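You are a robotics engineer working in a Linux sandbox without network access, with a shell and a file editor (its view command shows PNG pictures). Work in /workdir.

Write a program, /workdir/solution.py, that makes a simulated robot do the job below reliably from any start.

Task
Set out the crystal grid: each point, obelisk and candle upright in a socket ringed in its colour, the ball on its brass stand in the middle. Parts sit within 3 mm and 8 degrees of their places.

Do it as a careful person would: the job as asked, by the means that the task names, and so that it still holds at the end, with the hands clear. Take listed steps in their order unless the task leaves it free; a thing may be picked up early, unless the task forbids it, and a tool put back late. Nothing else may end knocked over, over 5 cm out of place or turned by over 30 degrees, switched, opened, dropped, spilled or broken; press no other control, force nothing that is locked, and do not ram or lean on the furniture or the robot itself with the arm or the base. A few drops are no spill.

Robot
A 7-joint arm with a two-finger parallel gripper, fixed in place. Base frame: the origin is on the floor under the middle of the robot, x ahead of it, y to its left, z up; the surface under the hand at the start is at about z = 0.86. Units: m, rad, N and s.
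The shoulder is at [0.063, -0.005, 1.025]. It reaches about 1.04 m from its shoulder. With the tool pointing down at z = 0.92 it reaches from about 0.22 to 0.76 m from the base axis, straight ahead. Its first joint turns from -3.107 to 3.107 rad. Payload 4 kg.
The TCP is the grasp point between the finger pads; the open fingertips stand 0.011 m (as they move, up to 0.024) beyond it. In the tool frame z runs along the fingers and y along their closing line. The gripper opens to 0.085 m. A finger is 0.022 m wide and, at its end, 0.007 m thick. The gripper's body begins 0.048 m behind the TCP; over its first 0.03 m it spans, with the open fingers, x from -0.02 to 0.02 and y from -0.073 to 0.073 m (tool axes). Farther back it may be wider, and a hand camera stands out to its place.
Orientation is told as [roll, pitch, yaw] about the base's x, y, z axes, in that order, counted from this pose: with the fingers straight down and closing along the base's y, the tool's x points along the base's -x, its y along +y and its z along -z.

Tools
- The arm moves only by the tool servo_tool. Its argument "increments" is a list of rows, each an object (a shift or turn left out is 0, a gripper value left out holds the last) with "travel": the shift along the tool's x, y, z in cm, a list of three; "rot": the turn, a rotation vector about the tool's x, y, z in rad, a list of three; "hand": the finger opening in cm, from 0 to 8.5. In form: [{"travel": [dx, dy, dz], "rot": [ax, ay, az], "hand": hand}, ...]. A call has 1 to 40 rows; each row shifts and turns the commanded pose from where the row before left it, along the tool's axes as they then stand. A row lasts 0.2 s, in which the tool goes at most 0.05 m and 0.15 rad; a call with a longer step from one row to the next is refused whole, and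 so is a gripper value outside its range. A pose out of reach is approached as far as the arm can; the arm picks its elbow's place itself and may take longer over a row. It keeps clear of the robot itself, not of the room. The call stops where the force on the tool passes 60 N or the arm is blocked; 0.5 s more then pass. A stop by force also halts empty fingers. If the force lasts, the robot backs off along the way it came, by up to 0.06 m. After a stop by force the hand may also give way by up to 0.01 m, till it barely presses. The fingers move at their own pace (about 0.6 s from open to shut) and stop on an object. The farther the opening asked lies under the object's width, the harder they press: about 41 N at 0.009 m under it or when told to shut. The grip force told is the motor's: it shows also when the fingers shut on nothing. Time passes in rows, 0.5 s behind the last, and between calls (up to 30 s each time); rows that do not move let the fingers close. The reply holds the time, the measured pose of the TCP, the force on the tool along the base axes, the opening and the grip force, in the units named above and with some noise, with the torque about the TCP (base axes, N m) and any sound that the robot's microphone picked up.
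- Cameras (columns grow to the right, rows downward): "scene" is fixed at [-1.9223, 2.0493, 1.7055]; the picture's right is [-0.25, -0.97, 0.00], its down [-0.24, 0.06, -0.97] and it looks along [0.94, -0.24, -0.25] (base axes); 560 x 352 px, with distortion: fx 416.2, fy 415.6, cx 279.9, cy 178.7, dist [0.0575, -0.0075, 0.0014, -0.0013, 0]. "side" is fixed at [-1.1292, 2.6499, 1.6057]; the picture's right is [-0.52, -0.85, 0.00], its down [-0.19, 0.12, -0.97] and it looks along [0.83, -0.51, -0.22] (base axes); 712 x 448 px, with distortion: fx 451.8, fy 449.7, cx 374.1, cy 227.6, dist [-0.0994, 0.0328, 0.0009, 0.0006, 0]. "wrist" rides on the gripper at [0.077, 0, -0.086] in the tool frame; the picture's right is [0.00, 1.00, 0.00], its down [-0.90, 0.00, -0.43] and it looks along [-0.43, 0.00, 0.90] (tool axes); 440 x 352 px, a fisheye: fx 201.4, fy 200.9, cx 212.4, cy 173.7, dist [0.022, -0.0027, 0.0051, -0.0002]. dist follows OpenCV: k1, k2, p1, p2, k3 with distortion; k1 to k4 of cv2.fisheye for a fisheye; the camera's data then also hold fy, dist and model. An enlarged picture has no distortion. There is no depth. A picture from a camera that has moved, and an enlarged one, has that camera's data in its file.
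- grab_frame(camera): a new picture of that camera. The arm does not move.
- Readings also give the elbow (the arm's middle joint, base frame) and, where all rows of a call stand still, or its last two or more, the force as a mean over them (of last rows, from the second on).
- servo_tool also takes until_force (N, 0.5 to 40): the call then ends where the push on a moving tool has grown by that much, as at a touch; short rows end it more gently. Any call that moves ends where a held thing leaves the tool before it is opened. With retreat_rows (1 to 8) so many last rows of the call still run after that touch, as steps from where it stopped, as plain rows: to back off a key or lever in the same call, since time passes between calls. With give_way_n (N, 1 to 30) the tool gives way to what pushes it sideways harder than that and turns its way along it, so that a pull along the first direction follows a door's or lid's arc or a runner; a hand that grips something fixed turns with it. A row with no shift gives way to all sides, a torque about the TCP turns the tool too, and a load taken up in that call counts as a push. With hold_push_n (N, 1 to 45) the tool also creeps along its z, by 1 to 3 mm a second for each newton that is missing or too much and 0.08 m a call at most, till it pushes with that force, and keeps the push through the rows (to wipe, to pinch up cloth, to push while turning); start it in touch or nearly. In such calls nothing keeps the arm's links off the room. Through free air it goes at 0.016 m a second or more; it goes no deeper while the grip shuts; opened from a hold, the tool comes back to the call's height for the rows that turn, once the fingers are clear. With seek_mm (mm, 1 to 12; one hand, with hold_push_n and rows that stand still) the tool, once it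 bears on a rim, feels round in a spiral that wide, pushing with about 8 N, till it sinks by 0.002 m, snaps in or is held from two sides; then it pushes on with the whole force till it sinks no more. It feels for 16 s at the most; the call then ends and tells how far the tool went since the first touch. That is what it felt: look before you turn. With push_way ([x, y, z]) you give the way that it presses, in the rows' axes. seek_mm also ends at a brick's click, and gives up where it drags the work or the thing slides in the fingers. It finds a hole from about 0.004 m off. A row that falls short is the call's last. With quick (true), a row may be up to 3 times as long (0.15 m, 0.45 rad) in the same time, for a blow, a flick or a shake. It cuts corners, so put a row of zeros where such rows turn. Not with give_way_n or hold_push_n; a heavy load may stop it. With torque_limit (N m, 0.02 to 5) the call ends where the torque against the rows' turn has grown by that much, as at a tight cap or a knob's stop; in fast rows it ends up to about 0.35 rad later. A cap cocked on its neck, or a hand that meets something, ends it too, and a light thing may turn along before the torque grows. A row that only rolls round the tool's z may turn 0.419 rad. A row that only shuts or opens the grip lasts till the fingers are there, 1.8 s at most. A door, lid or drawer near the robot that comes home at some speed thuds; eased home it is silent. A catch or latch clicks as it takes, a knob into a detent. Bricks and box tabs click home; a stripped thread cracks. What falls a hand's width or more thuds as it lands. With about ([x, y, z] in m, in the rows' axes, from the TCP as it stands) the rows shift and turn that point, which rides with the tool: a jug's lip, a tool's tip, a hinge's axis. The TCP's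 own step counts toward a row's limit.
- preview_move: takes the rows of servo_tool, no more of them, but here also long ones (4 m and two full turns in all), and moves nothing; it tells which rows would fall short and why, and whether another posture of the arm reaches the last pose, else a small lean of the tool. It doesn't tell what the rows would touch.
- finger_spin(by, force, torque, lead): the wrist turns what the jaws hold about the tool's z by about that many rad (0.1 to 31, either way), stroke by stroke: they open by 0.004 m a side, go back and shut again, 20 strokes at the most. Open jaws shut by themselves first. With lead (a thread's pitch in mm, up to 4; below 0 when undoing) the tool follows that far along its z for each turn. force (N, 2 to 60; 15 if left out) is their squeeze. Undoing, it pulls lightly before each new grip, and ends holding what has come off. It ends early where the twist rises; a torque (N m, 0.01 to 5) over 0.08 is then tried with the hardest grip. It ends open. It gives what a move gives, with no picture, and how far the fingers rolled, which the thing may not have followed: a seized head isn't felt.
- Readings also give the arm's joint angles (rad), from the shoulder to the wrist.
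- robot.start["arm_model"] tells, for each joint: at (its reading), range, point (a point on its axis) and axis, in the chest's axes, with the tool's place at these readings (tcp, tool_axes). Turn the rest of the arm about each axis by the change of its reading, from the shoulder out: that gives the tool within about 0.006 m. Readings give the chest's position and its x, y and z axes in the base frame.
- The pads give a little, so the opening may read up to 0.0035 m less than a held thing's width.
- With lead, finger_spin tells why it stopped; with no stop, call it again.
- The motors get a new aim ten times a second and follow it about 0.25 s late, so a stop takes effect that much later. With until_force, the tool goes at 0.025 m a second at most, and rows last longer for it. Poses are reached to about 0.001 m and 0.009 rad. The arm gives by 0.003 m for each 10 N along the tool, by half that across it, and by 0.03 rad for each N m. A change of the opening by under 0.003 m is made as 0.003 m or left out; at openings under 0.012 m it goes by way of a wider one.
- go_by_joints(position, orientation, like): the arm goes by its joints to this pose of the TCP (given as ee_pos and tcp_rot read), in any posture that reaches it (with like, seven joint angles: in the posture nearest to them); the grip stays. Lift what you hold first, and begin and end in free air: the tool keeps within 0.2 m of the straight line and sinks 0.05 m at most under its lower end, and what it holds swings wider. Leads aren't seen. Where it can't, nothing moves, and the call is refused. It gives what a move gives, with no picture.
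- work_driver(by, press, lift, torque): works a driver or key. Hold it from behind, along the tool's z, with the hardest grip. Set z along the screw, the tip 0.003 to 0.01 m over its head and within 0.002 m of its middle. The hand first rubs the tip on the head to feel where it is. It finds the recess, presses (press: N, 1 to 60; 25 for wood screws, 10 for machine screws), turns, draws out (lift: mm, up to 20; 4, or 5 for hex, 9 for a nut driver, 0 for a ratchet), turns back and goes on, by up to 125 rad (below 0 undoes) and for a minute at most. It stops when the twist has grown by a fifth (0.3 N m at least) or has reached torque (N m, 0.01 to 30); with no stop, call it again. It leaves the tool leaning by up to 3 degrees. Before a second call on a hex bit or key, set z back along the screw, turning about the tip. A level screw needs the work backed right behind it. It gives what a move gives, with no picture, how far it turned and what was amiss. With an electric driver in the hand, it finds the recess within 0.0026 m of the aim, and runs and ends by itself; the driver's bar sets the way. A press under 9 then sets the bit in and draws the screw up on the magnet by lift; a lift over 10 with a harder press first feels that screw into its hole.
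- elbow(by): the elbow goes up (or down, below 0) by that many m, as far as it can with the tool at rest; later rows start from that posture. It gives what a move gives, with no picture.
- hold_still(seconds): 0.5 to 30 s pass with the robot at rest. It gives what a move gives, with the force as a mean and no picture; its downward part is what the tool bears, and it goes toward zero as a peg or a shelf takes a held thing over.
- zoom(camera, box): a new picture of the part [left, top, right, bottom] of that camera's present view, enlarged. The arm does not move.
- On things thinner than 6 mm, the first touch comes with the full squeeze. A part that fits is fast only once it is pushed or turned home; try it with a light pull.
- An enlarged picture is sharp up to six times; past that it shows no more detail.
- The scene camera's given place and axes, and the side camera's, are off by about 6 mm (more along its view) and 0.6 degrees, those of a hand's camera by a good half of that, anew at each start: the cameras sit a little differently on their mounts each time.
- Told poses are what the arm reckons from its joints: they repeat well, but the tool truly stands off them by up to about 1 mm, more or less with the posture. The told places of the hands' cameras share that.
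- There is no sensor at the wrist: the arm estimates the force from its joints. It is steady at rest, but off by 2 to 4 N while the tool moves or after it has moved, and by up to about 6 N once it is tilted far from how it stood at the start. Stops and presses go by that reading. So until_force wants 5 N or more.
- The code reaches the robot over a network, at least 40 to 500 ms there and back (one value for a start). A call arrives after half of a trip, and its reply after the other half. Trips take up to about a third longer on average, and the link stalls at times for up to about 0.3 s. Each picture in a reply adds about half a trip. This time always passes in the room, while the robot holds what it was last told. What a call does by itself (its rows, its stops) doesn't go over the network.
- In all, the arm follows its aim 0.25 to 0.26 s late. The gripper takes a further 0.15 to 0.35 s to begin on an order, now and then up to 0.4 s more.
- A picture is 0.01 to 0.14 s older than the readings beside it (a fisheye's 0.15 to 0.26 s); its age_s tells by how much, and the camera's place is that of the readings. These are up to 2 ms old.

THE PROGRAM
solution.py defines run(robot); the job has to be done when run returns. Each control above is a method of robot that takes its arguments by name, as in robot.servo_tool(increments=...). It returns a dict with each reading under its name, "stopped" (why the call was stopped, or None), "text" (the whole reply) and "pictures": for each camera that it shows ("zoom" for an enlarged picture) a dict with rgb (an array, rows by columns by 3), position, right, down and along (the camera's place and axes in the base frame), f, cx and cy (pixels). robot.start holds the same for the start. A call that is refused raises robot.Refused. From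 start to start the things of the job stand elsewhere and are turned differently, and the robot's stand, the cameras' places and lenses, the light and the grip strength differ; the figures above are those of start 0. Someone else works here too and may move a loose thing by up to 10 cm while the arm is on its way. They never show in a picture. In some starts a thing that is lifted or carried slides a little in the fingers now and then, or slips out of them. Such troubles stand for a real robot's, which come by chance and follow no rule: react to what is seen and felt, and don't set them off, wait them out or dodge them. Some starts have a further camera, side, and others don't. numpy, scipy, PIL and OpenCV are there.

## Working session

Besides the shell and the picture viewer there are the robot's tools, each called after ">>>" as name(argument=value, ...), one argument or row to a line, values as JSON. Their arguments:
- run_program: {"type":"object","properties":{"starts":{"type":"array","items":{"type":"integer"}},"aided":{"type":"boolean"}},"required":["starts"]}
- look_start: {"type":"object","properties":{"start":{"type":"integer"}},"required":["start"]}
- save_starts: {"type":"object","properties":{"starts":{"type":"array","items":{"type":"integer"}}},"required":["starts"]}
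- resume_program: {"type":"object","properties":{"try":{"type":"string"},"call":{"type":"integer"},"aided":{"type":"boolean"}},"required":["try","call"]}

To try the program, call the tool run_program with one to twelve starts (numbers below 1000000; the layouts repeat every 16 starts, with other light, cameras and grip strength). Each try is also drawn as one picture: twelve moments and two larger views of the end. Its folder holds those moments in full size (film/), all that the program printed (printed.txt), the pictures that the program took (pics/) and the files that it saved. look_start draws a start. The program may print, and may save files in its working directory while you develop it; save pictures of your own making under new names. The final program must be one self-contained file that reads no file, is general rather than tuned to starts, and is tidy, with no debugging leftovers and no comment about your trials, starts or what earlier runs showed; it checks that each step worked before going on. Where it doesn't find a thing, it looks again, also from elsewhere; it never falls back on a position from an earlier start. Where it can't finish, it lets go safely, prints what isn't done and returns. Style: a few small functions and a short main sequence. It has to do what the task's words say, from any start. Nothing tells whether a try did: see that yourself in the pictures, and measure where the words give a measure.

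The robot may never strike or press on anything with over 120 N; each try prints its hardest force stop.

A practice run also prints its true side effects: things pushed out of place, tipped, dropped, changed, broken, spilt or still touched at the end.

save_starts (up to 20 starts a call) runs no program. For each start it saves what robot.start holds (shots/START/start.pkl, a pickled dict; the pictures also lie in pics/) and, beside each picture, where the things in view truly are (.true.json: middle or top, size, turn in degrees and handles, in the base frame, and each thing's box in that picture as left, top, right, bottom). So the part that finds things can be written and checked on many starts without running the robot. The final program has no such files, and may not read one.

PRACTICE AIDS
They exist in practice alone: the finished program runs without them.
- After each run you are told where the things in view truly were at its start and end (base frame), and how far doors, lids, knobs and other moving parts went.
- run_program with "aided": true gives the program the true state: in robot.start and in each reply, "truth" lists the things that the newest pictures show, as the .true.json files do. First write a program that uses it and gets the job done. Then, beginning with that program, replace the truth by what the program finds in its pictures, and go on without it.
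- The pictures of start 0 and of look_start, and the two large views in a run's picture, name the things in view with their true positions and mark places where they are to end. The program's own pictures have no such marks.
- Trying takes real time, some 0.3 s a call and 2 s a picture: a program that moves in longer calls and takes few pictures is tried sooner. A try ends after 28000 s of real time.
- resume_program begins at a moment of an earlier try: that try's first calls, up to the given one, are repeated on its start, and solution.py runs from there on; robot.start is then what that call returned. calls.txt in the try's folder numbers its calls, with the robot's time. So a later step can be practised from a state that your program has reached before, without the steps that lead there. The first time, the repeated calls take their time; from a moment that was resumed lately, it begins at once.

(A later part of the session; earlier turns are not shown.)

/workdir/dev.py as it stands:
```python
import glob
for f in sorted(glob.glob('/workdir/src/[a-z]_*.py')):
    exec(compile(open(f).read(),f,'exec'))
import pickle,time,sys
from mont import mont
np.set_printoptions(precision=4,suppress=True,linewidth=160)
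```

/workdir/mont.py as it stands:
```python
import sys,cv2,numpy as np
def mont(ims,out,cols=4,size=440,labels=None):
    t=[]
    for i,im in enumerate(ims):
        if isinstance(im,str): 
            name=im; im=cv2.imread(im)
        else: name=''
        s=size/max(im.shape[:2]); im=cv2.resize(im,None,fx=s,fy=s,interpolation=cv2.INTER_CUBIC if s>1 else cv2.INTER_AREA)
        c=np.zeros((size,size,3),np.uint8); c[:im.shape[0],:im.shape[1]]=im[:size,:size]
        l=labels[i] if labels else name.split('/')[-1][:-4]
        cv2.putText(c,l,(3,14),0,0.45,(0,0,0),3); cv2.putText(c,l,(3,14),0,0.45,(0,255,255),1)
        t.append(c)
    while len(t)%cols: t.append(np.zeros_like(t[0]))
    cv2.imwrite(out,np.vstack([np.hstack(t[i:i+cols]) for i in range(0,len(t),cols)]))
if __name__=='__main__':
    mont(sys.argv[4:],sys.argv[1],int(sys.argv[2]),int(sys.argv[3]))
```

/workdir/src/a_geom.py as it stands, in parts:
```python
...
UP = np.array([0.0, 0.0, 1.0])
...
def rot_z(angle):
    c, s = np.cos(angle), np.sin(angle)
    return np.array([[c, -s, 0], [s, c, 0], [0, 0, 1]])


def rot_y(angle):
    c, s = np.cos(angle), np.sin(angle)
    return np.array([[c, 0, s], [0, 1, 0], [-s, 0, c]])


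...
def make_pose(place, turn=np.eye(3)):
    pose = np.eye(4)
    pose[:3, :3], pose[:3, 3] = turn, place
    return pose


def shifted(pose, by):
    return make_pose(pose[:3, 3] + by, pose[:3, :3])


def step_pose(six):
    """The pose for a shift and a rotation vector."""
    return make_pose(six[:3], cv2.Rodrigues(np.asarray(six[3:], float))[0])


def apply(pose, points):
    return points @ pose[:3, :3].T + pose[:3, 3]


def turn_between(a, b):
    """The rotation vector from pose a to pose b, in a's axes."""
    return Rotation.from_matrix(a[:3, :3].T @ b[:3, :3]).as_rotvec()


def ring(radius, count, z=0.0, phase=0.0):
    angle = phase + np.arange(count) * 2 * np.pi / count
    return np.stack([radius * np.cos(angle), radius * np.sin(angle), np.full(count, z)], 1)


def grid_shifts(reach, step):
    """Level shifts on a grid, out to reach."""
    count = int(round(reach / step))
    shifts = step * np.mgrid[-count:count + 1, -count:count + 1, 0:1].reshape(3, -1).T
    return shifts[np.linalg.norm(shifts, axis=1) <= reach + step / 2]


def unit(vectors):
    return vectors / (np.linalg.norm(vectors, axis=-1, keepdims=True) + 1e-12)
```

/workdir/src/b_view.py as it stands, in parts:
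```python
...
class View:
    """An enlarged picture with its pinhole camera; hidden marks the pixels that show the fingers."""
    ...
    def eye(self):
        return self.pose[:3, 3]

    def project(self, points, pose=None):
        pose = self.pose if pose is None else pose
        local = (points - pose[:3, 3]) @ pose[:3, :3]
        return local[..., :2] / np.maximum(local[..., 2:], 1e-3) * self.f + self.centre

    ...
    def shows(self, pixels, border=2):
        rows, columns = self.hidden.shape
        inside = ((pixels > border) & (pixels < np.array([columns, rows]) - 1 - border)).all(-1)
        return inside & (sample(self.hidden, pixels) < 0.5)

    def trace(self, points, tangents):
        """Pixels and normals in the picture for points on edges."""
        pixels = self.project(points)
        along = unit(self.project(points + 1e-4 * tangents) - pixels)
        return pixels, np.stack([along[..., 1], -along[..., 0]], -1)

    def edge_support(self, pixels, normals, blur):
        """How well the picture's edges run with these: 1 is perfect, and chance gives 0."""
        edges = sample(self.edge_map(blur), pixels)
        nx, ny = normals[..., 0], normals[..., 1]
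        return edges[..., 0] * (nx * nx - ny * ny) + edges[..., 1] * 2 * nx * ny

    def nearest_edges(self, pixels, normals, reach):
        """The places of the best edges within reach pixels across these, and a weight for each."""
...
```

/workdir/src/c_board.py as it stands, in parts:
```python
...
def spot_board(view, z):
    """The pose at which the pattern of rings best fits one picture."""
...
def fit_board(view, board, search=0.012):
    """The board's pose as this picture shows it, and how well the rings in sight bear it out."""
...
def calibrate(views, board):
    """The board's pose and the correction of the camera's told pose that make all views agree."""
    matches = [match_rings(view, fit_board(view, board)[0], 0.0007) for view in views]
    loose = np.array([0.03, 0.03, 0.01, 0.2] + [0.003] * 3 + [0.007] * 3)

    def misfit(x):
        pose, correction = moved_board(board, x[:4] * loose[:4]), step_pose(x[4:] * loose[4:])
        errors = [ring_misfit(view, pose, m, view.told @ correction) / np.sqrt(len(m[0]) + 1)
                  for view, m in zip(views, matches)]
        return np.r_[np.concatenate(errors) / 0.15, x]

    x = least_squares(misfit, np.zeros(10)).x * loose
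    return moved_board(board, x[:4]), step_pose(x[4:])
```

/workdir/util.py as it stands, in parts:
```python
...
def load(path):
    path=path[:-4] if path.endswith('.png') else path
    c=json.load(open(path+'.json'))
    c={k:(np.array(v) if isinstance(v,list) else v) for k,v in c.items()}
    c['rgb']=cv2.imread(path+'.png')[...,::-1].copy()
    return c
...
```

>>> run_program(
  starts=[0,1,3,4,5,6,7,10],
  aided=true,
)

```text
start 0: the program ran to its end; ended at 108 s after 80 calls; force stops 0; side effects: none; picture: runs/006_start0/film.png
truly, at the start (base frame, m): amethyst point middle [0.365, 0.489, 0.89], turned -30.0 degrees; rose quartz point middle [0.462, 0.078, 0.89], turned 34.0 degrees; citrine point middle [0.315, 0.393, 0.89], turned -89.0 degrees; aventurine point middle [0.563, 0.069, 0.89], turned 96.0 degrees; sodalite point middle [0.334, 0.526, 0.89], turned 66.0 degrees; jasper point middle [0.416, 0.047, 0.89], turned 62.0 degrees; agate obelisk middle [0.689, -0.023, 0.883], turned -155.0 degrees; spell candle middle [0.192, 0.422, 0.891], turned 50.0 degrees; agate obelisk middle [0.526, 0.414, 0.883], turned -141.0 degrees; spell candle middle [0.555, 0.286, 0.891], turned -49.0 degrees; agate obelisk middle [0.129, 0.374, 0.883], turned 49.0 degrees; spell candle middle [0.597, 0.009, 0.891], turned 58.0 degrees; ball stand middle [0.633, 0.065, 0.876], turned -59.0 degrees; crystal ball middle [0.545, -0.115, 0.878], turned 126.0 degrees; grid board middle [0.387, 0.236, 0.87], turned -48.0 degrees; stand block middle [0.541, 0.126, 0.867], turned -48.0 degrees
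truly, at the end (base frame, m): amethyst point middle [0.365, 0.489, 0.89], turned -30.0 degrees; rose quartz point middle [0.462, 0.078, 0.89], turned 34.0 degrees; citrine point middle [0.315, 0.393, 0.89], turned -89.0 degrees; aventurine point middle [0.563, 0.069, 0.89], turned 96.0 degrees; sodalite point middle [0.334, 0.526, 0.89], turned 66.0 degrees; jasper point middle [0.416, 0.047, 0.89], turned 62.0 degrees; agate obelisk middle [0.689, -0.023, 0.883], turned -155.0 degrees; spell candle middle [0.192, 0.422, 0.891], turned 50.0 degrees; agate obelisk middle [0.526, 0.414, 0.883], turned -141.0 degrees; spell candle middle [0.555, 0.286, 0.891], turned -49.0 degrees; agate obelisk middle [0.129, 0.374, 0.883], turned 49.0 degrees; spell candle middle [0.597, 0.009, 0.891], turned 58.0 degrees; ball stand middle [0.633, 0.065, 0.876], turned -59.0 degrees; crystal ball middle [0.545, -0.115, 0.878], turned 126.0 degrees; grid board middle [0.387, 0.236, 0.87], turned -48.0 degrees; black salt jar lid middle [0.642, 0.238, 0.942], turned -59.0 degrees
truly, parts that move: cauldron handle turns from 0 (shut) to 207 (open) degrees: -0 at the start, -0 to -0 on the way, -0 at the end
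[0.38941239 0.23394871 0.87585119] 0.7997670692577938 13
[0.38939138 0.23421447 0.87556621] 0.87596418747526 13
[0.38933749 0.23390343 0.87581885] 0.8428347573523703 11
OFF 0.02930563314050817 0.027438638710867783 [0.26894787 0.36798054 1.07      ] [3.063, -0.424, 1.651, 1.667, 0.518, 1.325, -0.642] None
OFF 0.14788480854848376 0.12385610273642912 [0.1886522  0.45715792 1.07      ] [3.072, -0.422, 1.655, 1.662, 0.517, 1.33, -0.644] None
OFF 0.004240283009422824 0.010305077120325494 [ 0.545 -0.115  1.   ] [2.201, -0.96, 1.576, 1.403, 0.956, 1.658, 0.443] None
OFF 0.025163465580082582 0.07580485828205931 [0.555 0.286 1.   ] [3.065, -0.97, 1.707, 1.175, 0.965, 1.689, 0.754] None
OFF 0.1500036666218529 0.3829392082307865 [0.526 0.414 1.   ] [3.06, -0.991, 1.665, 1.182, 0.997, 1.702, 0.721] None
OFF 0.2504809972832271 0.17685983716678214 [0.315 0.393 1.   ] [3.061, -0.979, 1.662, 1.208, 0.986, 1.693, 0.684] None
OFF 0.17900873504470066 2.2064290768527584 [0.28778435 0.35105589 0.99      ] [3.06, -0.979, 1.524, 1.429, 0.991, 1.676, -0.595] None
OFF 0.2133523142597708 1.3628421984881571 [0.365 0.489 1.   ] [3.065, -0.894, 1.653, 1.422, 0.894, 1.588, -0.508] None
OFF 0.2595710692662031 0.5296759161308133 [0.334 0.526 1.   ] [3.058, -0.894, 1.649, 1.428, 0.892, 1.578, -0.517] None
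OFF 0.2882768981378841 0.40136339957056766 [0.192 0.422 1.   ] [3.061, -0.895, 1.635, 1.435, 0.897, 1.583, -0.543] None
OFF 0.30208814938689665 0.8681496796186733 [0.129 0.374 1.   ] [3.06, -0.829, 1.663, 1.518, 0.836, 1.511, -0.504] None
OFF 0.3256178563984489 0.5043079623038768 [0.14164355 0.44253173 1.1       ] [3.063, -0.829, 1.66, 1.511, 0.827, 1.52, -0.504] None

start 1: the program ran to its end; ended at 125 s after 76 calls; force stops 0; side effects: none; picture: runs/006_start1/film.png
truly, at the start (base frame, m): amethyst point middle [0.77, 0.164, 0.89], turned 3.0 degrees; rose quartz point middle [0.627, -0.283, 0.89], turned -101.0 degrees; citrine point middle [0.587, 0.222, 0.89], turned -180.0 degrees; aventurine point middle [0.555, -0.301, 0.89], turned -108.0 degrees; sodalite point middle [0.472, 0.279, 0.89], turned 28.0 degrees; jasper point middle [0.566, -0.371, 0.89], turned 41.0 degrees; agate obelisk middle [0.666, -0.13, 0.883], turned -106.0 degrees; spell candle middle [0.477, 0.37, 0.891], turned 37.0 degrees; agate obelisk middle [0.535, 0.216, 0.883], turned -127.0 degrees; spell candle middle [0.523, -0.164, 0.891], turned -120.0 degrees; agate obelisk middle [0.699, 0.209, 0.883], turned 151.0 degrees; spell candle middle [0.474, -0.184, 0.891], turned -73.0 degrees; ball stand middle [0.789, -0.018, 0.876], turned 58.0 degrees; crystal ball middle [0.49, -0.311, 0.878], turned -178.0 degrees; grid board middle [0.563, 0.043, 0.87], turned -89.0 degrees; stand block middle [0.608, -0.141, 0.867], turned -89.0 degrees
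truly, at the end (base frame, m): amethyst point middle [0.77, 0.164, 0.89], turned 3.0 degrees; rose quartz point middle [0.627, -0.283, 0.89], turned -101.0 degrees; citrine point middle [0.587, 0.222, 0.89], turned -180.0 degrees; aventurine point middle [0.555, -0.301, 0.89], turned -108.0 degrees; sodalite point middle [0.472, 0.279, 0.89], turned 28.0 degrees; jasper point middle [0.566, -0.371, 0.89], turned 41.0 degrees; agate obelisk middle [0.666, -0.13, 0.883], turned -106.0 degrees; spell candle middle [0.477, 0.37, 0.891], turned 37.0 degrees; agate obelisk middle [0.535, 0.216, 0.883], turned -127.0 degrees; spell candle middle [0.523, -0.164, 0.891], turned -120.0 degrees; agate obelisk middle [0.699, 0.209, 0.883], turned 151.0 degrees; spell candle middle [0.474, -0.184, 0.891], turned -73.0 degrees; ball stand middle [0.789, -0.018, 0.876], turned 58.0 degrees; crystal ball middle [0.49, -0.311, 0.878], turned -178.0 degrees; grid board middle [0.563, 0.043, 0.87], turned -89.0 degrees
truly, parts that move: cauldron handle turns from 0 (shut) to 207 (open) degrees: -0 at the start, -0 to -0 on the way, -0 at the end
[0.55873923 0.03891284 0.87877799] 0.8322408036079048 13
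[0.55899111 0.03914135 0.87858478] 0.8819640148014347 13
[ 0.78394339 -0.29062297  0.88098445] 0.04777066119749991 13

start 3: the program ran to its end; ended at 147 s after 78 calls; force stops 0; side effects: none; picture: runs/006_start3/film.png
truly, at the start (base frame, m): amethyst point middle [0.529, 0.31, 0.89], turned 158.0 degrees; rose quartz point middle [0.411, -0.353, 0.89], turned -92.0 degrees; citrine point middle [0.55, 0.182, 0.89], turned -169.0 degrees; aventurine point middle [0.46, -0.345, 0.89], turned -15.0 degrees; sodalite point middle [0.636, 0.186, 0.89], turned -71.0 degrees; jasper point middle [0.608, -0.319, 0.89], turned -76.0 degrees; agate obelisk middle [0.515, -0.22, 0.883], turned 4.0 degrees; spell candle middle [0.6, 0.146, 0.891], turned -143.0 degrees; agate obelisk middle [0.593, 0.225, 0.883], turned 23.0 degrees; spell candle middle [0.504, -0.173, 0.891], turned -102.0 degrees; agate obelisk middle [0.743, 0.044, 0.883], turned 137.0 degrees; spell candle middle [0.562, -0.262, 0.891], turned 176.0 degrees; crystal ball middle [0.429, -0.284, 0.878], turned -111.0 degrees; grid board middle [0.559, -0.011, 0.87], turned -95.0 degrees
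truly, at the end (base frame, m): amethyst point middle [0.529, 0.31, 0.89], turned 158.0 degrees; rose quartz point middle [0.411, -0.353, 0.89], turned -92.0 degrees; citrine point middle [0.55, 0.182, 0.89], turned -169.0 degrees; aventurine point middle [0.46, -0.345, 0.89], turned -15.0 degrees; sodalite point middle [0.636, 0.186, 0.89], turned -71.0 degrees; jasper point middle [0.608, -0.319, 0.89], turned -76.0 degrees; agate obelisk middle [0.515, -0.22, 0.883], turned 4.0 degrees; spell candle middle [0.6, 0.146, 0.891], turned -143.0 degrees; agate obelisk middle [0.593, 0.225, 0.883], turned 23.0 degrees; spell candle middle [0.504, -0.173, 0.891], turned -102.0 degrees; agate obelisk middle [0.743, 0.044, 0.883], turned 137.0 degrees; spell candle middle [0.562, -0.262, 0.891], turned 176.0 degrees; ball stand middle [0.658, -0.227, 0.876], turned 158.0 degrees; crystal ball middle [0.429, -0.284, 0.878], turned -111.0 degrees; grid board middle [0.559, -0.011, 0.87], turned -95.0 degrees
truly, parts that move: cauldron handle turns from 0 (shut) to 207 (open) degrees: -0 at the start, -0 to -0 on the way, -0 at the end
[ 0.56222955 -0.01277887  0.88343822] 0.81967135140547 8
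[ 0.56241843 -0.01261718  0.88320239] 0.8890652329008615 13
[ 0.56221608 -0.01275298  0.88347962] 0.8302798091387356 13

start 4: the program ran to its end; ended at 146 s after 80 calls; force stops 0; side effects: none; picture: runs/006_start4/film.png
truly, at the start (base frame, m): amethyst point middle [0.494, 0.382, 0.89], turned 180.0 degrees; rose quartz point middle [0.667, -0.221, 0.89], turned -16.0 degrees; citrine point middle [0.55, 0.382, 0.89], turned 175.0 degrees; aventurine point middle [0.599, -0.232, 0.89], turned -96.0 degrees; sodalite point middle [0.533, 0.455, 0.89], turned -125.0 degrees; jasper point middle [0.556, -0.037, 0.89], turned 47.0 degrees; agate obelisk middle [0.498, -0.041, 0.883], turned -6.0 degrees; spell candle middle [0.598, 0.431, 0.891], turned -178.0 degrees; agate obelisk middle [0.741, 0.31, 0.883], turned 54.0 degrees; spell candle middle [0.798, 0.082, 0.891], turned 112.0 degrees; agate obelisk middle [0.647, 0.384, 0.883], turned 128.0 degrees; spell candle middle [0.492, -0.14, 0.891], turned 17.0 degrees; ball stand middle [0.56, -0.118, 0.876], turned 170.0 degrees; crystal ball middle [0.647, -0.124, 0.878], turned -149.0 degrees; grid board middle [0.576, 0.161, 0.87], turned -85.0 degrees
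truly, at the end (base frame, m): amethyst point middle [0.494, 0.382, 0.89], turned 180.0 degrees; rose quartz point middle [0.667, -0.221, 0.89], turned -16.0 degrees; citrine point middle [0.55, 0.382, 0.89], turned 175.0 degrees; aventurine point middle [0.599, -0.232, 0.89], turned -96.0 degrees; sodalite point middle [0.533, 0.455, 0.89], turned -125.0 degrees; jasper point middle [0.556, -0.037, 0.89], turned 47.0 degrees; agate obelisk middle [0.498, -0.041, 0.883], turned -6.0 degrees; spell candle middle [0.598, 0.431, 0.891], turned -178.0 degrees; agate obelisk middle [0.741, 0.31, 0.883], turned 54.0 degrees; spell candle middle [0.798, 0.082, 0.891], turned 112.0 degrees; agate obelisk middle [0.647, 0.384, 0.883], turned 128.0 degrees; spell candle middle [0.492, -0.14, 0.891], turned 17.0 degrees; ball stand middle [0.56, -0.118, 0.876], turned 170.0 degrees; crystal ball middle [0.647, -0.124, 0.878], turned -149.0 degrees; grid board middle [0.576, 0.161, 0.87], turned -85.0 degrees
truly, parts that move: cauldron handle turns from 0 (shut) to 207 (open) degrees: -0 at the start, -0 to -0 on the way, -0 at the end
[-0.1449706   0.69895261  0.88410446] 0.0695965560371381 13
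[0.42806647 0.19531938 0.88341525] 0.10707618722021439 12
[0.58083162 0.15986484 0.88452453] 0.8036941897006686 13

start 5: the program ran to its end; ended at 128 s after 76 calls; force stops 0; side effects: none; picture: runs/006_start5/film.png
truly, at the start (base frame, m): rose quartz point middle [0.682, -0.054, 0.89], turned 15.0 degrees; citrine point middle [0.61, 0.436, 0.89], turned 99.0 degrees; aventurine point middle [0.523, 0.001, 0.89], turned -135.0 degrees; sodalite point middle [0.663, 0.432, 0.89], turned -113.0 degrees; jasper point middle [0.501, -0.066, 0.89], turned 115.0 degrees; agate obelisk middle [0.591, -0.112, 0.883], turned 103.0 degrees; spell candle middle [0.535, 0.587, 0.891], turned -155.0 degrees; agate obelisk middle [0.513, 0.406, 0.883], turned -112.0 degrees; spell candle middle [0.608, -0.158, 0.891], turned -180.0 degrees; agate obelisk middle [0.569, 0.474, 0.883], turned 77.0 degrees; spell candle middle [0.608, -0.215, 0.891], turned 7.0 degrees; ball stand middle [0.584, 0.014, 0.876], turned -160.0 degrees; crystal ball middle [0.671, -0.212, 0.878], turned -134.0 degrees; grid board middle [0.618, 0.205, 0.87], turned -89.0 degrees; stand block middle [0.66, 0.02, 0.867], turned -89.0 degrees
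truly, at the end (base frame, m): amethyst point middle [0.639, 0.385, 0.89], turned -13.0 degrees; rose quartz point middle [0.682, -0.054, 0.89], turned 15.0 degrees; citrine point middle [0.61, 0.436, 0.89], turned 99.0 degrees; aventurine point middle [0.523, 0.001, 0.89], turned -135.0 degrees; sodalite point middle [0.663, 0.432, 0.89], turned -113.0 degrees; jasper point middle [0.501, -0.066, 0.89], turned 115.0 degrees; agate obelisk middle [0.591, -0.112, 0.883], turned 103.0 degrees; spell candle middle [0.535, 0.587, 0.891], turned -155.0 degrees; agate obelisk middle [0.513, 0.406, 0.883], turned -112.0 degrees; spell candle middle [0.608, -0.158, 0.891], turned -180.0 degrees; agate obelisk middle [0.569, 0.474, 0.883], turned 77.0 degrees; spell candle middle [0.608, -0.215, 0.891], turned 7.0 degrees; ball stand middle [0.584, 0.014, 0.876], turned -160.0 degrees; crystal ball middle [0.671, -0.212, 0.878], turned -134.0 degrees; grid board middle [0.618, 0.205, 0.87], turned -89.0 degrees
truly, parts that move: cauldron handle turns from 0 (shut) to 207 (open) degrees: -0 at the start, -0 to -0 on the way, -0 at the end
[0.51481679 0.30084482 0.88457172] 0.08980467404732136 13
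[0.62033798 0.2021079  0.88054769] 0.8581647406002636 13
[0.62016683 0.20188394 0.88062726] 0.8004399506106692 13

start 6: the program ran to its end; ended at 132 s after 80 calls; force stops 0; side effects: none; picture: runs/006_start6/film.png
truly, at the start (base frame, m): amethyst point middle [0.642, 0.325, 0.89], turned -153.0 degrees; rose quartz point middle [0.676, -0.225, 0.89], turned 50.0 degrees; citrine point middle [0.764, 0.183, 0.89], turned 180.0 degrees; aventurine point middle [0.702, -0.3, 0.89], turned -48.0 degrees; sodalite point middle [0.458, 0.291, 0.89], turned -177.0 degrees; jasper point middle [0.528, -0.296, 0.89], turned 88.0 degrees; agate obelisk middle [0.628, -0.297, 0.883], turned -21.0 degrees; spell candle middle [0.782, 0.236, 0.891], turned -103.0 degrees; agate obelisk middle [0.593, 0.352, 0.883], turned 39.0 degrees; spell candle middle [0.487, -0.216, 0.891], turned -109.0 degrees; agate obelisk middle [0.436, 0.392, 0.883], turned 70.0 degrees; spell candle middle [0.588, -0.235, 0.891], turned 139.0 degrees; ball stand middle [0.65, -0.148, 0.876], turned 44.0 degrees; crystal ball middle [0.532, -0.095, 0.878], turned -51.0 degrees; cork ring middle [0.576, -0.16, 0.864], turned -84.0 degrees
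truly, at the end (base frame, m): amethyst point middle [0.642, 0.325, 0.89], turned -153.0 degrees; rose quartz point middle [0.676, -0.225, 0.89], turned 50.0 degrees; citrine point middle [0.764, 0.183, 0.89], turned 180.0 degrees; aventurine point middle [0.702, -0.3, 0.89], turned -48.0 degrees; sodalite point middle [0.458, 0.291, 0.89], turned -177.0 degrees; jasper point middle [0.528, -0.296, 0.89], turned 88.0 degrees; agate obelisk middle [0.628, -0.297, 0.883], turned -21.0 degrees; spell candle middle [0.782, 0.236, 0.891], turned -103.0 degrees; agate obelisk middle [0.593, 0.352, 0.883], turned 39.0 degrees; spell candle middle [0.487, -0.216, 0.891], turned -109.0 degrees; agate obelisk middle [0.436, 0.392, 0.883], turned 70.0 degrees; spell candle middle [0.588, -0.235, 0.891], turned 139.0 degrees; ball stand middle [0.65, -0.148, 0.876], turned 44.0 degrees; crystal ball middle [0.532, -0.095, 0.878], turned -51.0 degrees; grid board middle [0.59, 0.097, 0.87], turned -84.0 degrees
truly, parts that move: cauldron handle turns from 0 (shut) to 207 (open) degrees: -0 at the start, -0 to -0 on the way, -0 at the end
[0.59149212 0.09423631 0.88633317] 0.7298210023475245 11
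[ 0.57251073 -0.18878014  0.88022725] 0.0759304072437294 13
[ 0.62204583 -0.59435681  0.87914424] 0.0631080919500622 12

start 7: the program ran to its end; ended at 137 s after 80 calls; force stops 0; side effects: none; picture: runs/006_start7/film.png
truly, at the start (base frame, m): amethyst point middle [0.617, 0.347, 0.89], turned 87.0 degrees; rose quartz point middle [0.511, -0.048, 0.89], turned 96.0 degrees; citrine point middle [0.633, 0.415, 0.89], turned 166.0 degrees; aventurine point middle [0.634, -0.324, 0.89], turned -89.0 degrees; sodalite point middle [0.577, 0.452, 0.89], turned -8.0 degrees; jasper point middle [0.539, -0.252, 0.89], turned -71.0 degrees; agate obelisk middle [0.441, -0.096, 0.883], turned -93.0 degrees; spell candle middle [0.696, 0.332, 0.891], turned -63.0 degrees; agate obelisk middle [0.551, 0.383, 0.883], turned -176.0 degrees; spell candle middle [0.675, -0.091, 0.891], turned 165.0 degrees; agate obelisk middle [0.762, 0.279, 0.883], turned -56.0 degrees; spell candle middle [0.58, -0.166, 0.891], turned 47.0 degrees; ball stand middle [0.556, -0.072, 0.874], turned -82.0 degrees; crystal ball middle [0.632, -0.225, 0.878], turned 53.0 degrees; grid board middle [0.592, 0.109, 0.87], turned -93.0 degrees
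truly, at the end (base frame, m): amethyst point middle [0.617, 0.347, 0.89], turned 87.0 degrees; rose quartz point middle [0.511, -0.048, 0.89], turned 96.0 degrees; citrine point middle [0.633, 0.415, 0.89], turned 166.0 degrees; aventurine point middle [0.634, -0.324, 0.89], turned -89.0 degrees; sodalite point middle [0.577, 0.452, 0.89], turned -8.0 degrees; jasper point middle [0.539, -0.252, 0.89], turned -71.0 degrees; agate obelisk middle [0.441, -0.096, 0.883], turned -93.0 degrees; spell candle middle [0.696, 0.332, 0.891], turned -63.0 degrees; agate obelisk middle [0.551, 0.383, 0.883], turned -176.0 degrees; spell candle middle [0.675, -0.091, 0.891], turned 165.0 degrees; agate obelisk middle [0.762, 0.279, 0.883], turned -56.0 degrees; spell candle middle [0.58, -0.166, 0.891], turned 47.0 degrees; ball stand middle [0.556, -0.072, 0.874], turned -82.0 degrees; crystal ball middle [0.632, -0.225, 0.878], turned 53.0 degrees; grid board middle [0.592, 0.109, 0.87], turned -93.0 degrees
truly, parts that move: cauldron handle turns from 0 (shut) to 207 (open) degrees: -0 at the start, -0 to -0 on the way, -0 at the end
[0.57422493 0.6922466  0.87933566] 0.10224153940846216 12
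[0.58966723 0.10473258 0.87359437] 0.868912319612701 10
[0.5895837  0.10430669 0.87326186] 0.8122895445388486 13

start 10: the program ran to its end; ended at 133 s after 78 calls; force stops 0; side effects: none; picture: runs/006_start10/film.png
truly, at the start (base frame, m): amethyst point middle [0.632, 0.416, 0.89], turned -30.0 degrees; rose quartz point middle [0.768, -0.123, 0.89], turned 134.0 degrees; citrine point middle [0.66, 0.281, 0.89], turned -77.0 degrees; aventurine point middle [0.65, -0.284, 0.89], turned -48.0 degrees; sodalite point middle [0.607, 0.321, 0.89], turned -139.0 degrees; jasper point middle [0.613, -0.338, 0.89], turned 103.0 degrees; agate obelisk middle [0.569, -0.118, 0.883], turned -81.0 degrees; spell candle middle [0.813, 0.186, 0.891], turned -167.0 degrees; agate obelisk middle [0.565, 0.393, 0.883], turned 11.0 degrees; spell candle middle [0.571, -0.162, 0.891], turned -160.0 degrees; agate obelisk middle [0.505, 0.319, 0.883], turned -64.0 degrees; spell candle middle [0.584, -0.289, 0.891], turned 142.0 degrees; ball stand middle [0.633, -0.093, 0.876], turned -23.0 degrees; crystal ball middle [0.749, -0.201, 0.878], turned -26.0 degrees; cork ring middle [0.63, -0.17, 0.864], turned -87.0 degrees; grid board middle [0.656, 0.086, 0.87], turned -87.0 degrees
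truly, at the end (base frame, m): amethyst point middle [0.632, 0.416, 0.89], turned -30.0 degrees; rose quartz point middle [0.768, -0.123, 0.89], turned 134.0 degrees; citrine point middle [0.66, 0.281, 0.89], turned -77.0 degrees; aventurine point middle [0.65, -0.284, 0.89], turned -48.0 degrees; sodalite point middle [0.607, 0.321, 0.89], turned -139.0 degrees; jasper point middle [0.613, -0.338, 0.89], turned 103.0 degrees; agate obelisk middle [0.569, -0.118, 0.883], turned -81.0 degrees; spell candle middle [0.813, 0.186, 0.891], turned -167.0 degrees; agate obelisk middle [0.565, 0.393, 0.883], turned 11.0 degrees; spell candle middle [0.571, -0.162, 0.891], turned -160.0 degrees; agate obelisk middle [0.505, 0.319, 0.883], turned -64.0 degrees; spell candle middle [0.584, -0.289, 0.891], turned 142.0 degrees; ball stand middle [0.633, -0.093, 0.876], turned -23.0 degrees; crystal ball middle [0.749, -0.201, 0.878], turned -26.0 degrees; grid board middle [0.656, 0.086, 0.87], turned -87.0 degrees
truly, parts that move: cauldron handle turns from 0 (shut) to 207 (open) degrees: -0 at the start, -0 to -0 on the way, -0 at the end
[0.65985939 0.08625713 0.87948575] 0.8496491378490447 13
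[0.66006302 0.08644131 0.87951465] 0.9050104538812342 12
[ 0.66545054 -0.61835412  0.88423292] 0.14595238429294144 12
```

```bash
cd /workdir && ls . src runs && cat > data.py <<'E'
from dev import *
import os
def dataset(run):
    f=f'runs/{run}/cal.pkl'
    D=pickle.load(open(f'runs/{run}/out.pkl','rb')); d=D['shots']
    if not os.path.exists(f):
        vs=[View(x['pic']) for x in d if x['tag']=='board']
        b=fit_board(vs[1],spot_board(vs[1],0.88))[0]
        pickle.dump(calibrate(vs,b),open(f,'wb'))
    D['board'],D['corr']=pickle.load(open(f,'rb'))
    return D
RUNS=['006_start%d'%s for s in (0,1,3,4,5,6,7,10)]
E
cat > t2.py <<'E'
from data import *
for r in RUNS:
    D=dataset(r); b,c=D['board'],D['corr']
    e=[(fit_board(View(x['pic'],c),b)[0][:3,3]-b[:3,3])*1000 for x in D['shots'] if x['tag']=='board']
    print(r,b[:3,3],round(np.degrees(np.arctan2(b[1,0],b[0,0]))%60,2),[(t['centre'][:2],t['yaw']%60) for t in D['truth'] if 'board' in t['name']],c[:3,3]*1000,np.degrees(turn_between(np.eye(4),c)).round(2),np.abs(e).max(0).round(2))
ims=[];lab=[]
for r in ('006_start5','006_start6'):
    D=dataset(r)
    s=[x for x in D['shots'] if x['tag']=='survey']
    for i in (1,4,5,6,8,11): ims.append(s[i]['pic']['rgb'][...,::-1]); lab.append(r+' %d'%i)
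mont(ims,'v/m.png',4,440,lab)
E
python3 t2.py
```

```text
.:
collect.py
dev.py
dump.py
exp1.py
mont.py
pics
runs
shots
solution.py
src
start0
t1.py
util.py
v

runs:
002_start0
003_start0
004_start0
005_start2
005_start6
005_start7
006_start0
006_start1
006_start10
006_start3
006_start4
006_start5
006_start6
006_start7

src:
a_geom.py
b_view.py
c_board.py
006_start0 [0.3861 0.2361 0.8795] 42.21 [([0.387, 0.236], 12.0)] [-2.0101  2.2055 -3.1571] [-0.12 -0.17 -0.28] [0.21 0.24 0.46]
006_start1 [0.5632 0.0424 0.8797] 1.31 [([0.563, 0.043], 31.0)] [-1.9777 -1.3666 -1.6007] [ 0.13 -0.37  0.15] [0.18 0.12 0.38]
006_start3 [ 0.5595 -0.0108  0.8803] 55.27 [([0.559, -0.011], 25.0)] [-0.1358  1.9411  3.5997] [ 0.05 -0.33 -0.11] [0.15 0.19 0.1 ]
006_start4 [0.5762 0.1609 0.8795] 5.74 [([0.576, 0.161], 35.0)] [-4.1801 -1.5962  5.5536] [-0.05  0.1   0.08] [0.03 0.07 0.18]
006_start5 [0.6178 0.2056 0.8807] 0.55 [([0.618, 0.205], 31.0)] [-3.9516  1.2455  0.8895] [ 0.13 -0.16 -0.02] [0.13 0.15 0.38]
006_start6 [0.5894 0.0971 0.8798] 5.57 [([0.59, 0.097], 36.0)] [ 0.1807 -1.2067  7.709 ] [-0.19 -0.33 -0.09] [0.08 0.17 0.25]
006_start7 [0.5923 0.109  0.8806] 56.49 [([0.592, 0.109], 27.0)] [-1.9587  1.1042 -7.0722] [ 0.56 -0.03  0.07] [0.33 0.18 0.22]
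006_start10 [0.6549 0.0877 0.88  ] 3.06 [([0.656, 0.086], 33.0)] [0.0646 5.0974 1.8427] [ 0.04 -0.11 -0.1 ] [0.14 0.16 0.34]
```

View /workdir/v/m.png

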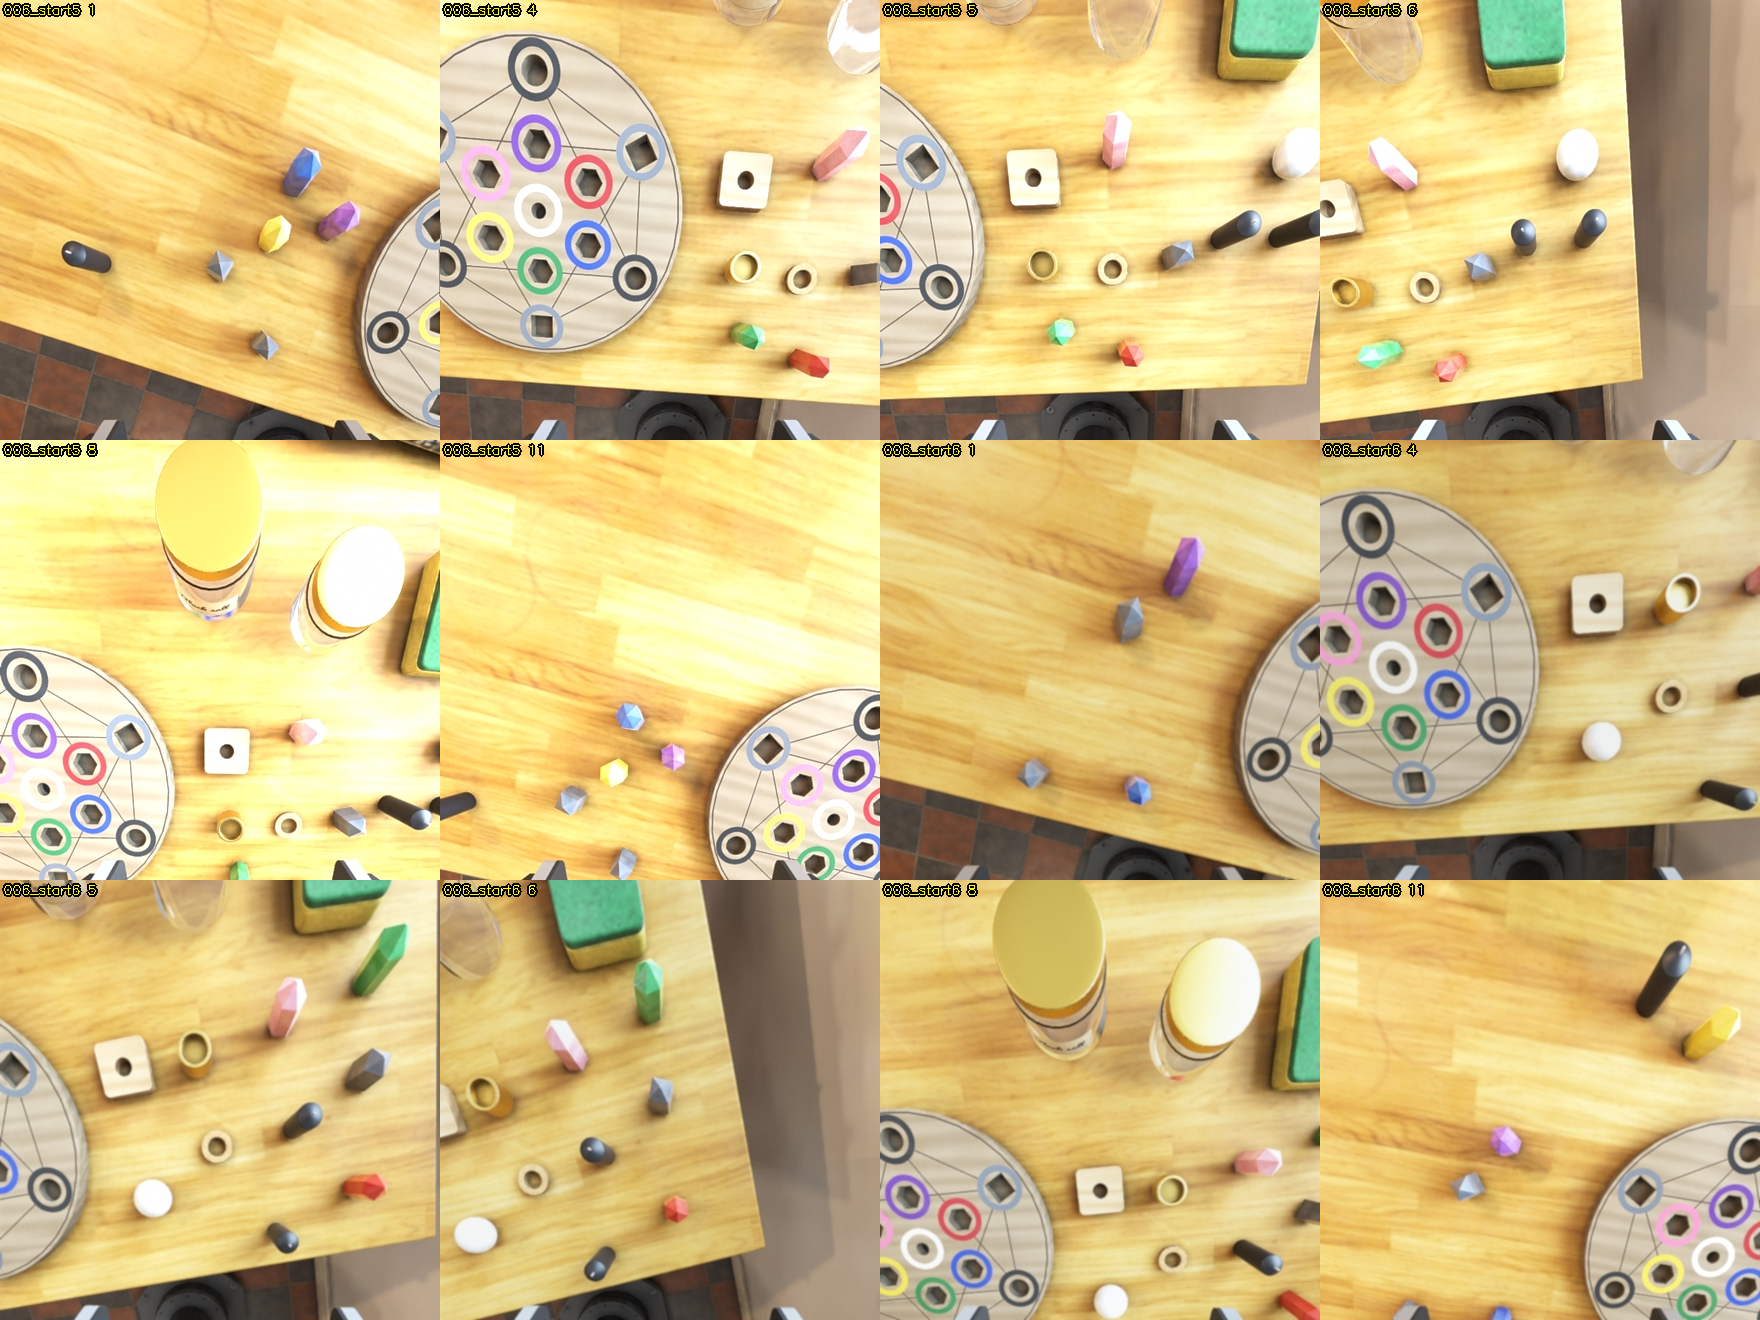

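```bash
cd /workdir && sed -i 's/loose = np.array(\[0.03, 0.03, 0.01, 0.2\] + \[0.003\] \* 3 + \[0.007\] \* 3)/loose = np.array([0.03, 0.03, 0.01, 0.2, 0.003, 0.003, 0.006, 0.007, 0.007, 0.007])/' src/c_board.py && cat > src/d_shapes.py <<'E'

# ---------------------------------------------------------------- the shapes of the parts

ROUND = 40


class Solid:
    """A convex body with that many sides round its z axis; the profile lists (half width, height)."""

    def __init__(self, sides, profile):
        loops = [ring(half / np.cos(np.pi / sides), sides, z, -np.pi / sides) for half, z in profile]
        self.corners = np.vstack(loops)
        walls = [np.cross(np.roll(low, -1, 0) - low, high - low) for low, high in zip(loops, loops[1:])]
        self.normals = unit(np.vstack(walls + [-UP, UP]))
        self.levels = (self.normals * np.vstack(loops[:-1] + [loops[0][0], loops[-1][0]])).sum(1)
        bottom, top, edges = len(self.normals) - 2, len(self.normals) - 1, []
        for row, side in np.ndindex(len(loops), sides):
            here, last = row * sides + side, row == len(loops) - 1
            edges.append((here, row * sides + (side + 1) % sides, here - sides if row else bottom,
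                          top if last else here))
            if not last:
                edges.append((here, here + sides, here, row * sides + (side - 1) % sides))
        edges = np.array(edges)
        self.ends, self.faces = self.corners[edges[:, :2]], edges[:, 2:]
        self.sharp = self.normals[self.faces].prod(1).sum(1) < 0.95

    def edges_from(self, eye):
        """The edges seen from there, and for each whether it belongs to the outline."""
        facing = (self.normals @ eye > self.levels)[self.faces].sum(1)
        seen = (facing == 1) | ((facing == 2) & self.sharp)
        return self.ends[seen], facing[seen] == 1

    def covers(self, points, eye):
        """Whether the body stands between the points and the eye."""
        height, rate = points @ self.normals.T - self.levels + 2e-4, (eye - points) @ self.normals.T
        crossing = -height / np.where(abs(rate) < 1e-9, 1e-9, rate)
        return np.where(rate < 0, crossing, 0).max(1).clip(0) < np.where(rate >= 0, crossing, 1).min(1)


def loop_edges(points):
    return np.stack([points, np.roll(points, -1, 0)], 1)


@dataclass(frozen=True, eq=False)
class Shape:
    """A kind of part.  Its origin is the middle of its foot, and a flat side faces along its x."""
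    name: str
    solids: tuple
    sides: int        # 0 for a round part
    width: float      # where the fingers take it
    height: float
    middle: float     # the height of its centre of mass
    depth: float      # how far its foot sinks under the top of the board
    hold: tuple       # the lowest and highest place for the fingers
    lean: float = 0.0  # how far its axis dips when it lies

    @property
    def radius(self):
        return self.width / 2 / (np.cos(np.pi / self.sides) if self.sides else 1)

    @property
    def corners(self):
        return np.vstack([solid.corners for solid in self.solids])

    def edges_from(self, eye):
        if self.name == "ball":
            away = self.middle * UP - eye
            squeeze = self.radius ** 2 / (away @ away)
            across = np.linalg.svd(away[None])[2][1:]
            rim = self.middle * UP - squeeze * away + ring(self.radius * np.sqrt(1 - squeeze), ROUND)[:, :2] @ across
            return loop_edges(rim), np.ones(ROUND, bool)
        found = [solid.edges_from(eye) for solid in self.solids]
        if self.name == "stand" and eye[2] > self.height:
            found.append((loop_edges(ring(CUP_RADIUS, ROUND, self.height)), np.zeros(ROUND, bool)))
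        return np.vstack([ends for ends, _ in found]), np.concatenate([outer for _, outer in found])

    def edge_points(self, pose, eye, count):
        """Points and tangents spread over the edges seen from the eye, and which lie on the outline."""
        eye = apply(np.linalg.inv(pose), eye)
        ends, outer = self.edges_from(eye)
        spans = ends[:, 1] - ends[:, 0]
        lengths = np.linalg.norm(np.cross(spans, unit(ends[:, 0] - eye)), axis=1)
        marks = (np.arange(count) + 0.5) / count * lengths.sum()
        which = np.searchsorted(lengths.cumsum(), marks)
        share = 1 - (lengths.cumsum()[which] - marks) / lengths[which]
        points = ends[which, 0] + spans[which] * np.clip(share, 0.1, 0.9)[:, None]
        keep = np.ones(count, bool)
        for solid in self.solids if len(self.solids) > 1 else ():
            keep &= ~solid.covers(points, eye)
        return apply(pose, points[keep]), unit(spans[which][keep]) @ pose[:3, :3].T, outer[which][keep]

    def resting(self, place, heading, lying=False):
        """Its pose upright or on its side, with its centre of mass over that place of a level surface."""
        turn = rot_z(heading) @ (rot_y(np.pi / 2 + self.lean) if lying else np.eye(3))
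        origin = place - turn[:, 2] * self.middle
        origin[2] = place[2] - (self.corners @ turn[2]).min()
        return make_pose(origin, turn)


CUP_RADIUS = 0.011
POINT = Shape("point", (Solid(6, [(0.010, 0), (0.010, 0.045), (0.0006, 0.060)]),),
              6, 0.020, 0.060, 0.025, 0.014, (0.0, 0.045))
OBELISK = Shape("obelisk", (Solid(4, [(0.010, 0), (0.0085, 0.036), (0.0004, 0.046)]),),
                4, 0.020, 0.046, 0.019, 0.014, (0.0, 0.036), lean=0.04)
CANDLE = Shape("candle", (Solid(ROUND, [(0.010, 0), (0.010, 0.052), (0.002, 0.057)]),),
               0, 0.020, 0.063, 0.027, 0.014, (0.0, 0.052))
STAND = Shape("stand", (Solid(ROUND, [(0.014, 0.010), (0.014, 0.033)]), Solid(ROUND, [(0.006, 0), (0.006, 0.010)])),
              0, 0.028, 0.033, 0.019, 0.010, (0.010, 0.033))
BALL = Shape("ball", (Solid(12, [(0.018 * np.sin(a), 0.018 * (1 - np.cos(a))) for a in np.linspace(0.01, 3.13, 7)]),),
             0, 0.036, 0.036, 0.018, 0.0, (0.018, 0.018))


def support(shape, pose, views, blur=1):
    """How well the views bear out that shape at that pose: 1 is perfect, and chance gives 0."""
    total = count = 0.0
    for view in views:
        points, tangents, outer = shape.edge_points(pose, view.eye, 120)
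        pixels, normals = view.trace(points, tangents)
        weight = view.shows(pixels) * np.where(outer, 1.0, 0.5)
        total, count = total + view.edge_support(pixels, normals, blur) @ weight, count + weight.sum()
    return total / max(count, 30)


def refine(shape, pose, views, frame, loose, reaches=(0.002, 0.001, 0.0005, 0.0004)):
    """Fits the pose to the edges.  It may move along and turn about the frame's axes by about loose."""
    loose, into, x = np.asarray(loose, float), np.linalg.inv(frame), np.zeros(6)

    def moved(change):
        return frame @ step_pose(change * loose) @ into @ pose

    for reach in reaches:
        now, rows, gaps, weights = moved(x), [], [], []
        nudges = [moved(x + 1e-3 * e) @ np.linalg.inv(now) for e in np.eye(6)]
        for view in views:
            points, tangents, outer = shape.edge_points(now, view.eye, 200)
            pixels, normals = view.trace(points, tangents)
            scale = view.scale(now[:3, 3])
            pixel_reach = max(1.5, reach * scale)
            found, weight = view.nearest_edges(pixels, normals, pixel_reach)
            rows.append(np.stack([((view.project(apply(n, points)) - pixels) * normals).sum(1) * 1e3
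                                  for n in nudges], 1) / pixel_reach)
            gaps.append(((found - pixels) * normals).sum(1) / pixel_reach)
            weights.append(weight * np.where(outer, 1.0, 0.5))
        rows, gaps, weights, step = np.vstack(rows), np.concatenate(gaps), np.concatenate(weights), np.zeros(6)
        for _ in range(5):
            trust = weights / (1 + ((gaps - rows @ step) / 0.35) ** 2)
            step = np.linalg.solve(rows.T * trust @ rows + np.eye(6), rows.T * trust @ gaps - x)
        x = x + step
    return moved(x)


def settle(shape, pose, views, search, lying=False, turns=None):
    """The best pose of a resting part within search of the given one, and its support."""
    centre = apply(pose, shape.middle * UP)
    if turns is None:
        turns = np.radians(np.arange(-12, 13, 6)) if lying else np.arange(0, 2 * np.pi / shape.sides - 0.01, 0.13) \
            if shape.sides else [0.0]
    step = max(0.001, search / 12)
    shifts, starts = grid_shifts(search, step), []
    for turn in turns:
        turned = make_pose(centre, rot_z(turn)) @ make_pose(-centre) @ pose
        total = np.zeros(len(shifts))
        for view in views:
            points, tangents, outer = shape.edge_points(turned, view.eye, 60)
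            pixels, normals = view.project(points + shifts[:, None]), view.trace(points, tangents)[1]
            blur = int(np.clip(round(0.7 * step * view.scale(centre)), 1, 6))
            total += (view.edge_support(pixels, normals, blur) * view.shows(pixels)) @ np.where(outer, 1.0, 0.5)
        starts.append((total.max(), shifted(turned, shifts[total.argmax()])))
    spin = 0.3 if lying or shape.sides else 0.0
    fits = [refine(shape, start, views, make_pose(apply(start, shape.middle * UP)), [0.005, 0.005, 0, 0, 0, spin])
            for _, start in sorted(starts, key=lambda s: -s[0])[:2]]
    return max(((fit, support(shape, fit, views)) for fit in fits), key=lambda f: f[1])

E
cat >> data.py <<'E'
def shape_of(n): return {'point':POINT,'obelisk':OBELISK,'candle':CANDLE,'stand':STAND,'ball':BALL}.get(n.split()[-1])
def draw(v,items,im=None):
    im=np.ascontiguousarray(v.rgb.astype(np.uint8)[...,::-1]) if im is None else im
    for sh,pose in items:
        for u in v.project(sh.edge_points(pose,v.eye,150)[0]):
            if abs(u).max()<5000: cv2.circle(im,(int(round(u[0]*8)),int(round(u[1]*8))),6,(255,0,0),-1,cv2.LINE_AA,3)
    return im
def closeups(r):
    D=dataset(r); z=D['board'][2,3]-0.02; out=[]
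    for x in D['shots']:
        if ':' not in x['tag']: continue
        tag,name=x['tag'].split(':'); v=View(x['pic'],D['corr'])
        c=[t for t in D['truth'] if t['name']==name]
        t=min(c,key=lambda t:np.linalg.norm(v.project(np.array(t['centre']))-220))
        if np.linalg.norm(v.project(np.array(t['centre']))-220)>120 or t['tilt']>20: continue
        out.append((tag,name,v,t,z))
    return out
E
cat > t3.py <<'E'
from data import *
ims=[];lab=[];fits=[]
for r in RUNS[1:]:
    for tag,name,v,t,z in closeups(r):
        sh=shape_of(name); t0=time.time()
        pose,q=settle(sh,sh.resting(np.array([*t['centre'][:2],z])+[.004,-.003,0],0),[v],0.012)
        per=360/sh.sides if sh.sides else 1e-9
        dy=(np.degrees(np.arctan2(pose[1,0],pose[0,0]))-t['yaw']+per/2)%per-per/2
        e=(pose[:2,3]-t['centre'][:2])*1000
        if np.abs(e).max()>1.5 or abs(dy)>2 or q<0.45: print(r,tag,name,e.round(1),round(dy,1),round(q,2),round(time.time()-t0,2))
        fits.append((r,tag,name,pose,q))
        if r=='006_start1': ims.append(draw(v,[(sh,pose)])[60:380,60:380]); lab.append(name+' %.2f'%q)
pickle.dump(fits,open('v/fits.pkl','wb'))
mont(ims,'v/m.png',6,300,lab)
E
python3 t3.py
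```

```text
006_start1 close spell candle [-3.5 -0.9] -0.0 0.69 0.05
006_start1 close spell candle [-2.6 -2. ] -0.0 0.69 0.05
006_start1 close spell candle [ 0.8 -3.1] 0.0 0.71 0.05
006_start1 side spell candle [2.6 3.1] 0.0 0.69 0.05
006_start3 close spell candle [-2.5 -0.5] 0.0 0.67 0.05
006_start3 side ball stand [-0.5  1.7] 0.0 0.85 0.04
006_start3 close spell candle [-1.2  3.1] -0.0 0.68 0.04
006_start4 close spell candle [-2.2 -1.7] -0.0 0.68 0.05
006_start4 close spell candle [-1.1 -2. ] -0.0 0.67 0.06
006_start5 close spell candle [-1.7  3.6] 0.0 0.73 0.06
006_start5 close spell candle [-2.3  2.7] -0.0 0.71 0.05
006_start5 close agate obelisk [0.3 1.5] 0.3 0.93 0.11
006_start6 close spell candle [-1.4  2.7] -0.0 0.72 0.04
006_start6 side spell candle [ 4.2 -0.8] -0.0 0.71 0.05
006_start6 close spell candle [-0.6  2.1] 0.0 0.73 0.05
006_start7 close spell candle [-2.2 -0.8] 0.0 0.7 0.05
006_start7 close spell candle [-1.4  3.2] 0.0 0.7 0.04
006_start7 side spell candle [ 3.5 -1.9] 0.0 0.73 0.06
006_start10 close spell candle [-0.1  4.3] 0.0 0.72 0.05
006_start10 close spell candle [-2.6 -0. ] -0.0 0.7 0.06
006_start10 close crystal ball [-0.3  1.7] -0.0 0.99 0.05
006_start10 close rose quartz point [0.1 1.6] -0.3 0.86 0.09
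006_start10 close ball stand [-0.4  2. ] -0.0 0.86 0.05
006_start10 side ball stand [-1.6  2.1] -0.0 0.88 0.05
006_start10 close spell candle [-1.1  1.6] -0.0 0.88 0.05
006_start10 side citrine point [-1.9  0.6] 0.2 0.88 0.09
006_start10 side agate obelisk [-1.5  0.4] 0.2 0.92 0.11
```

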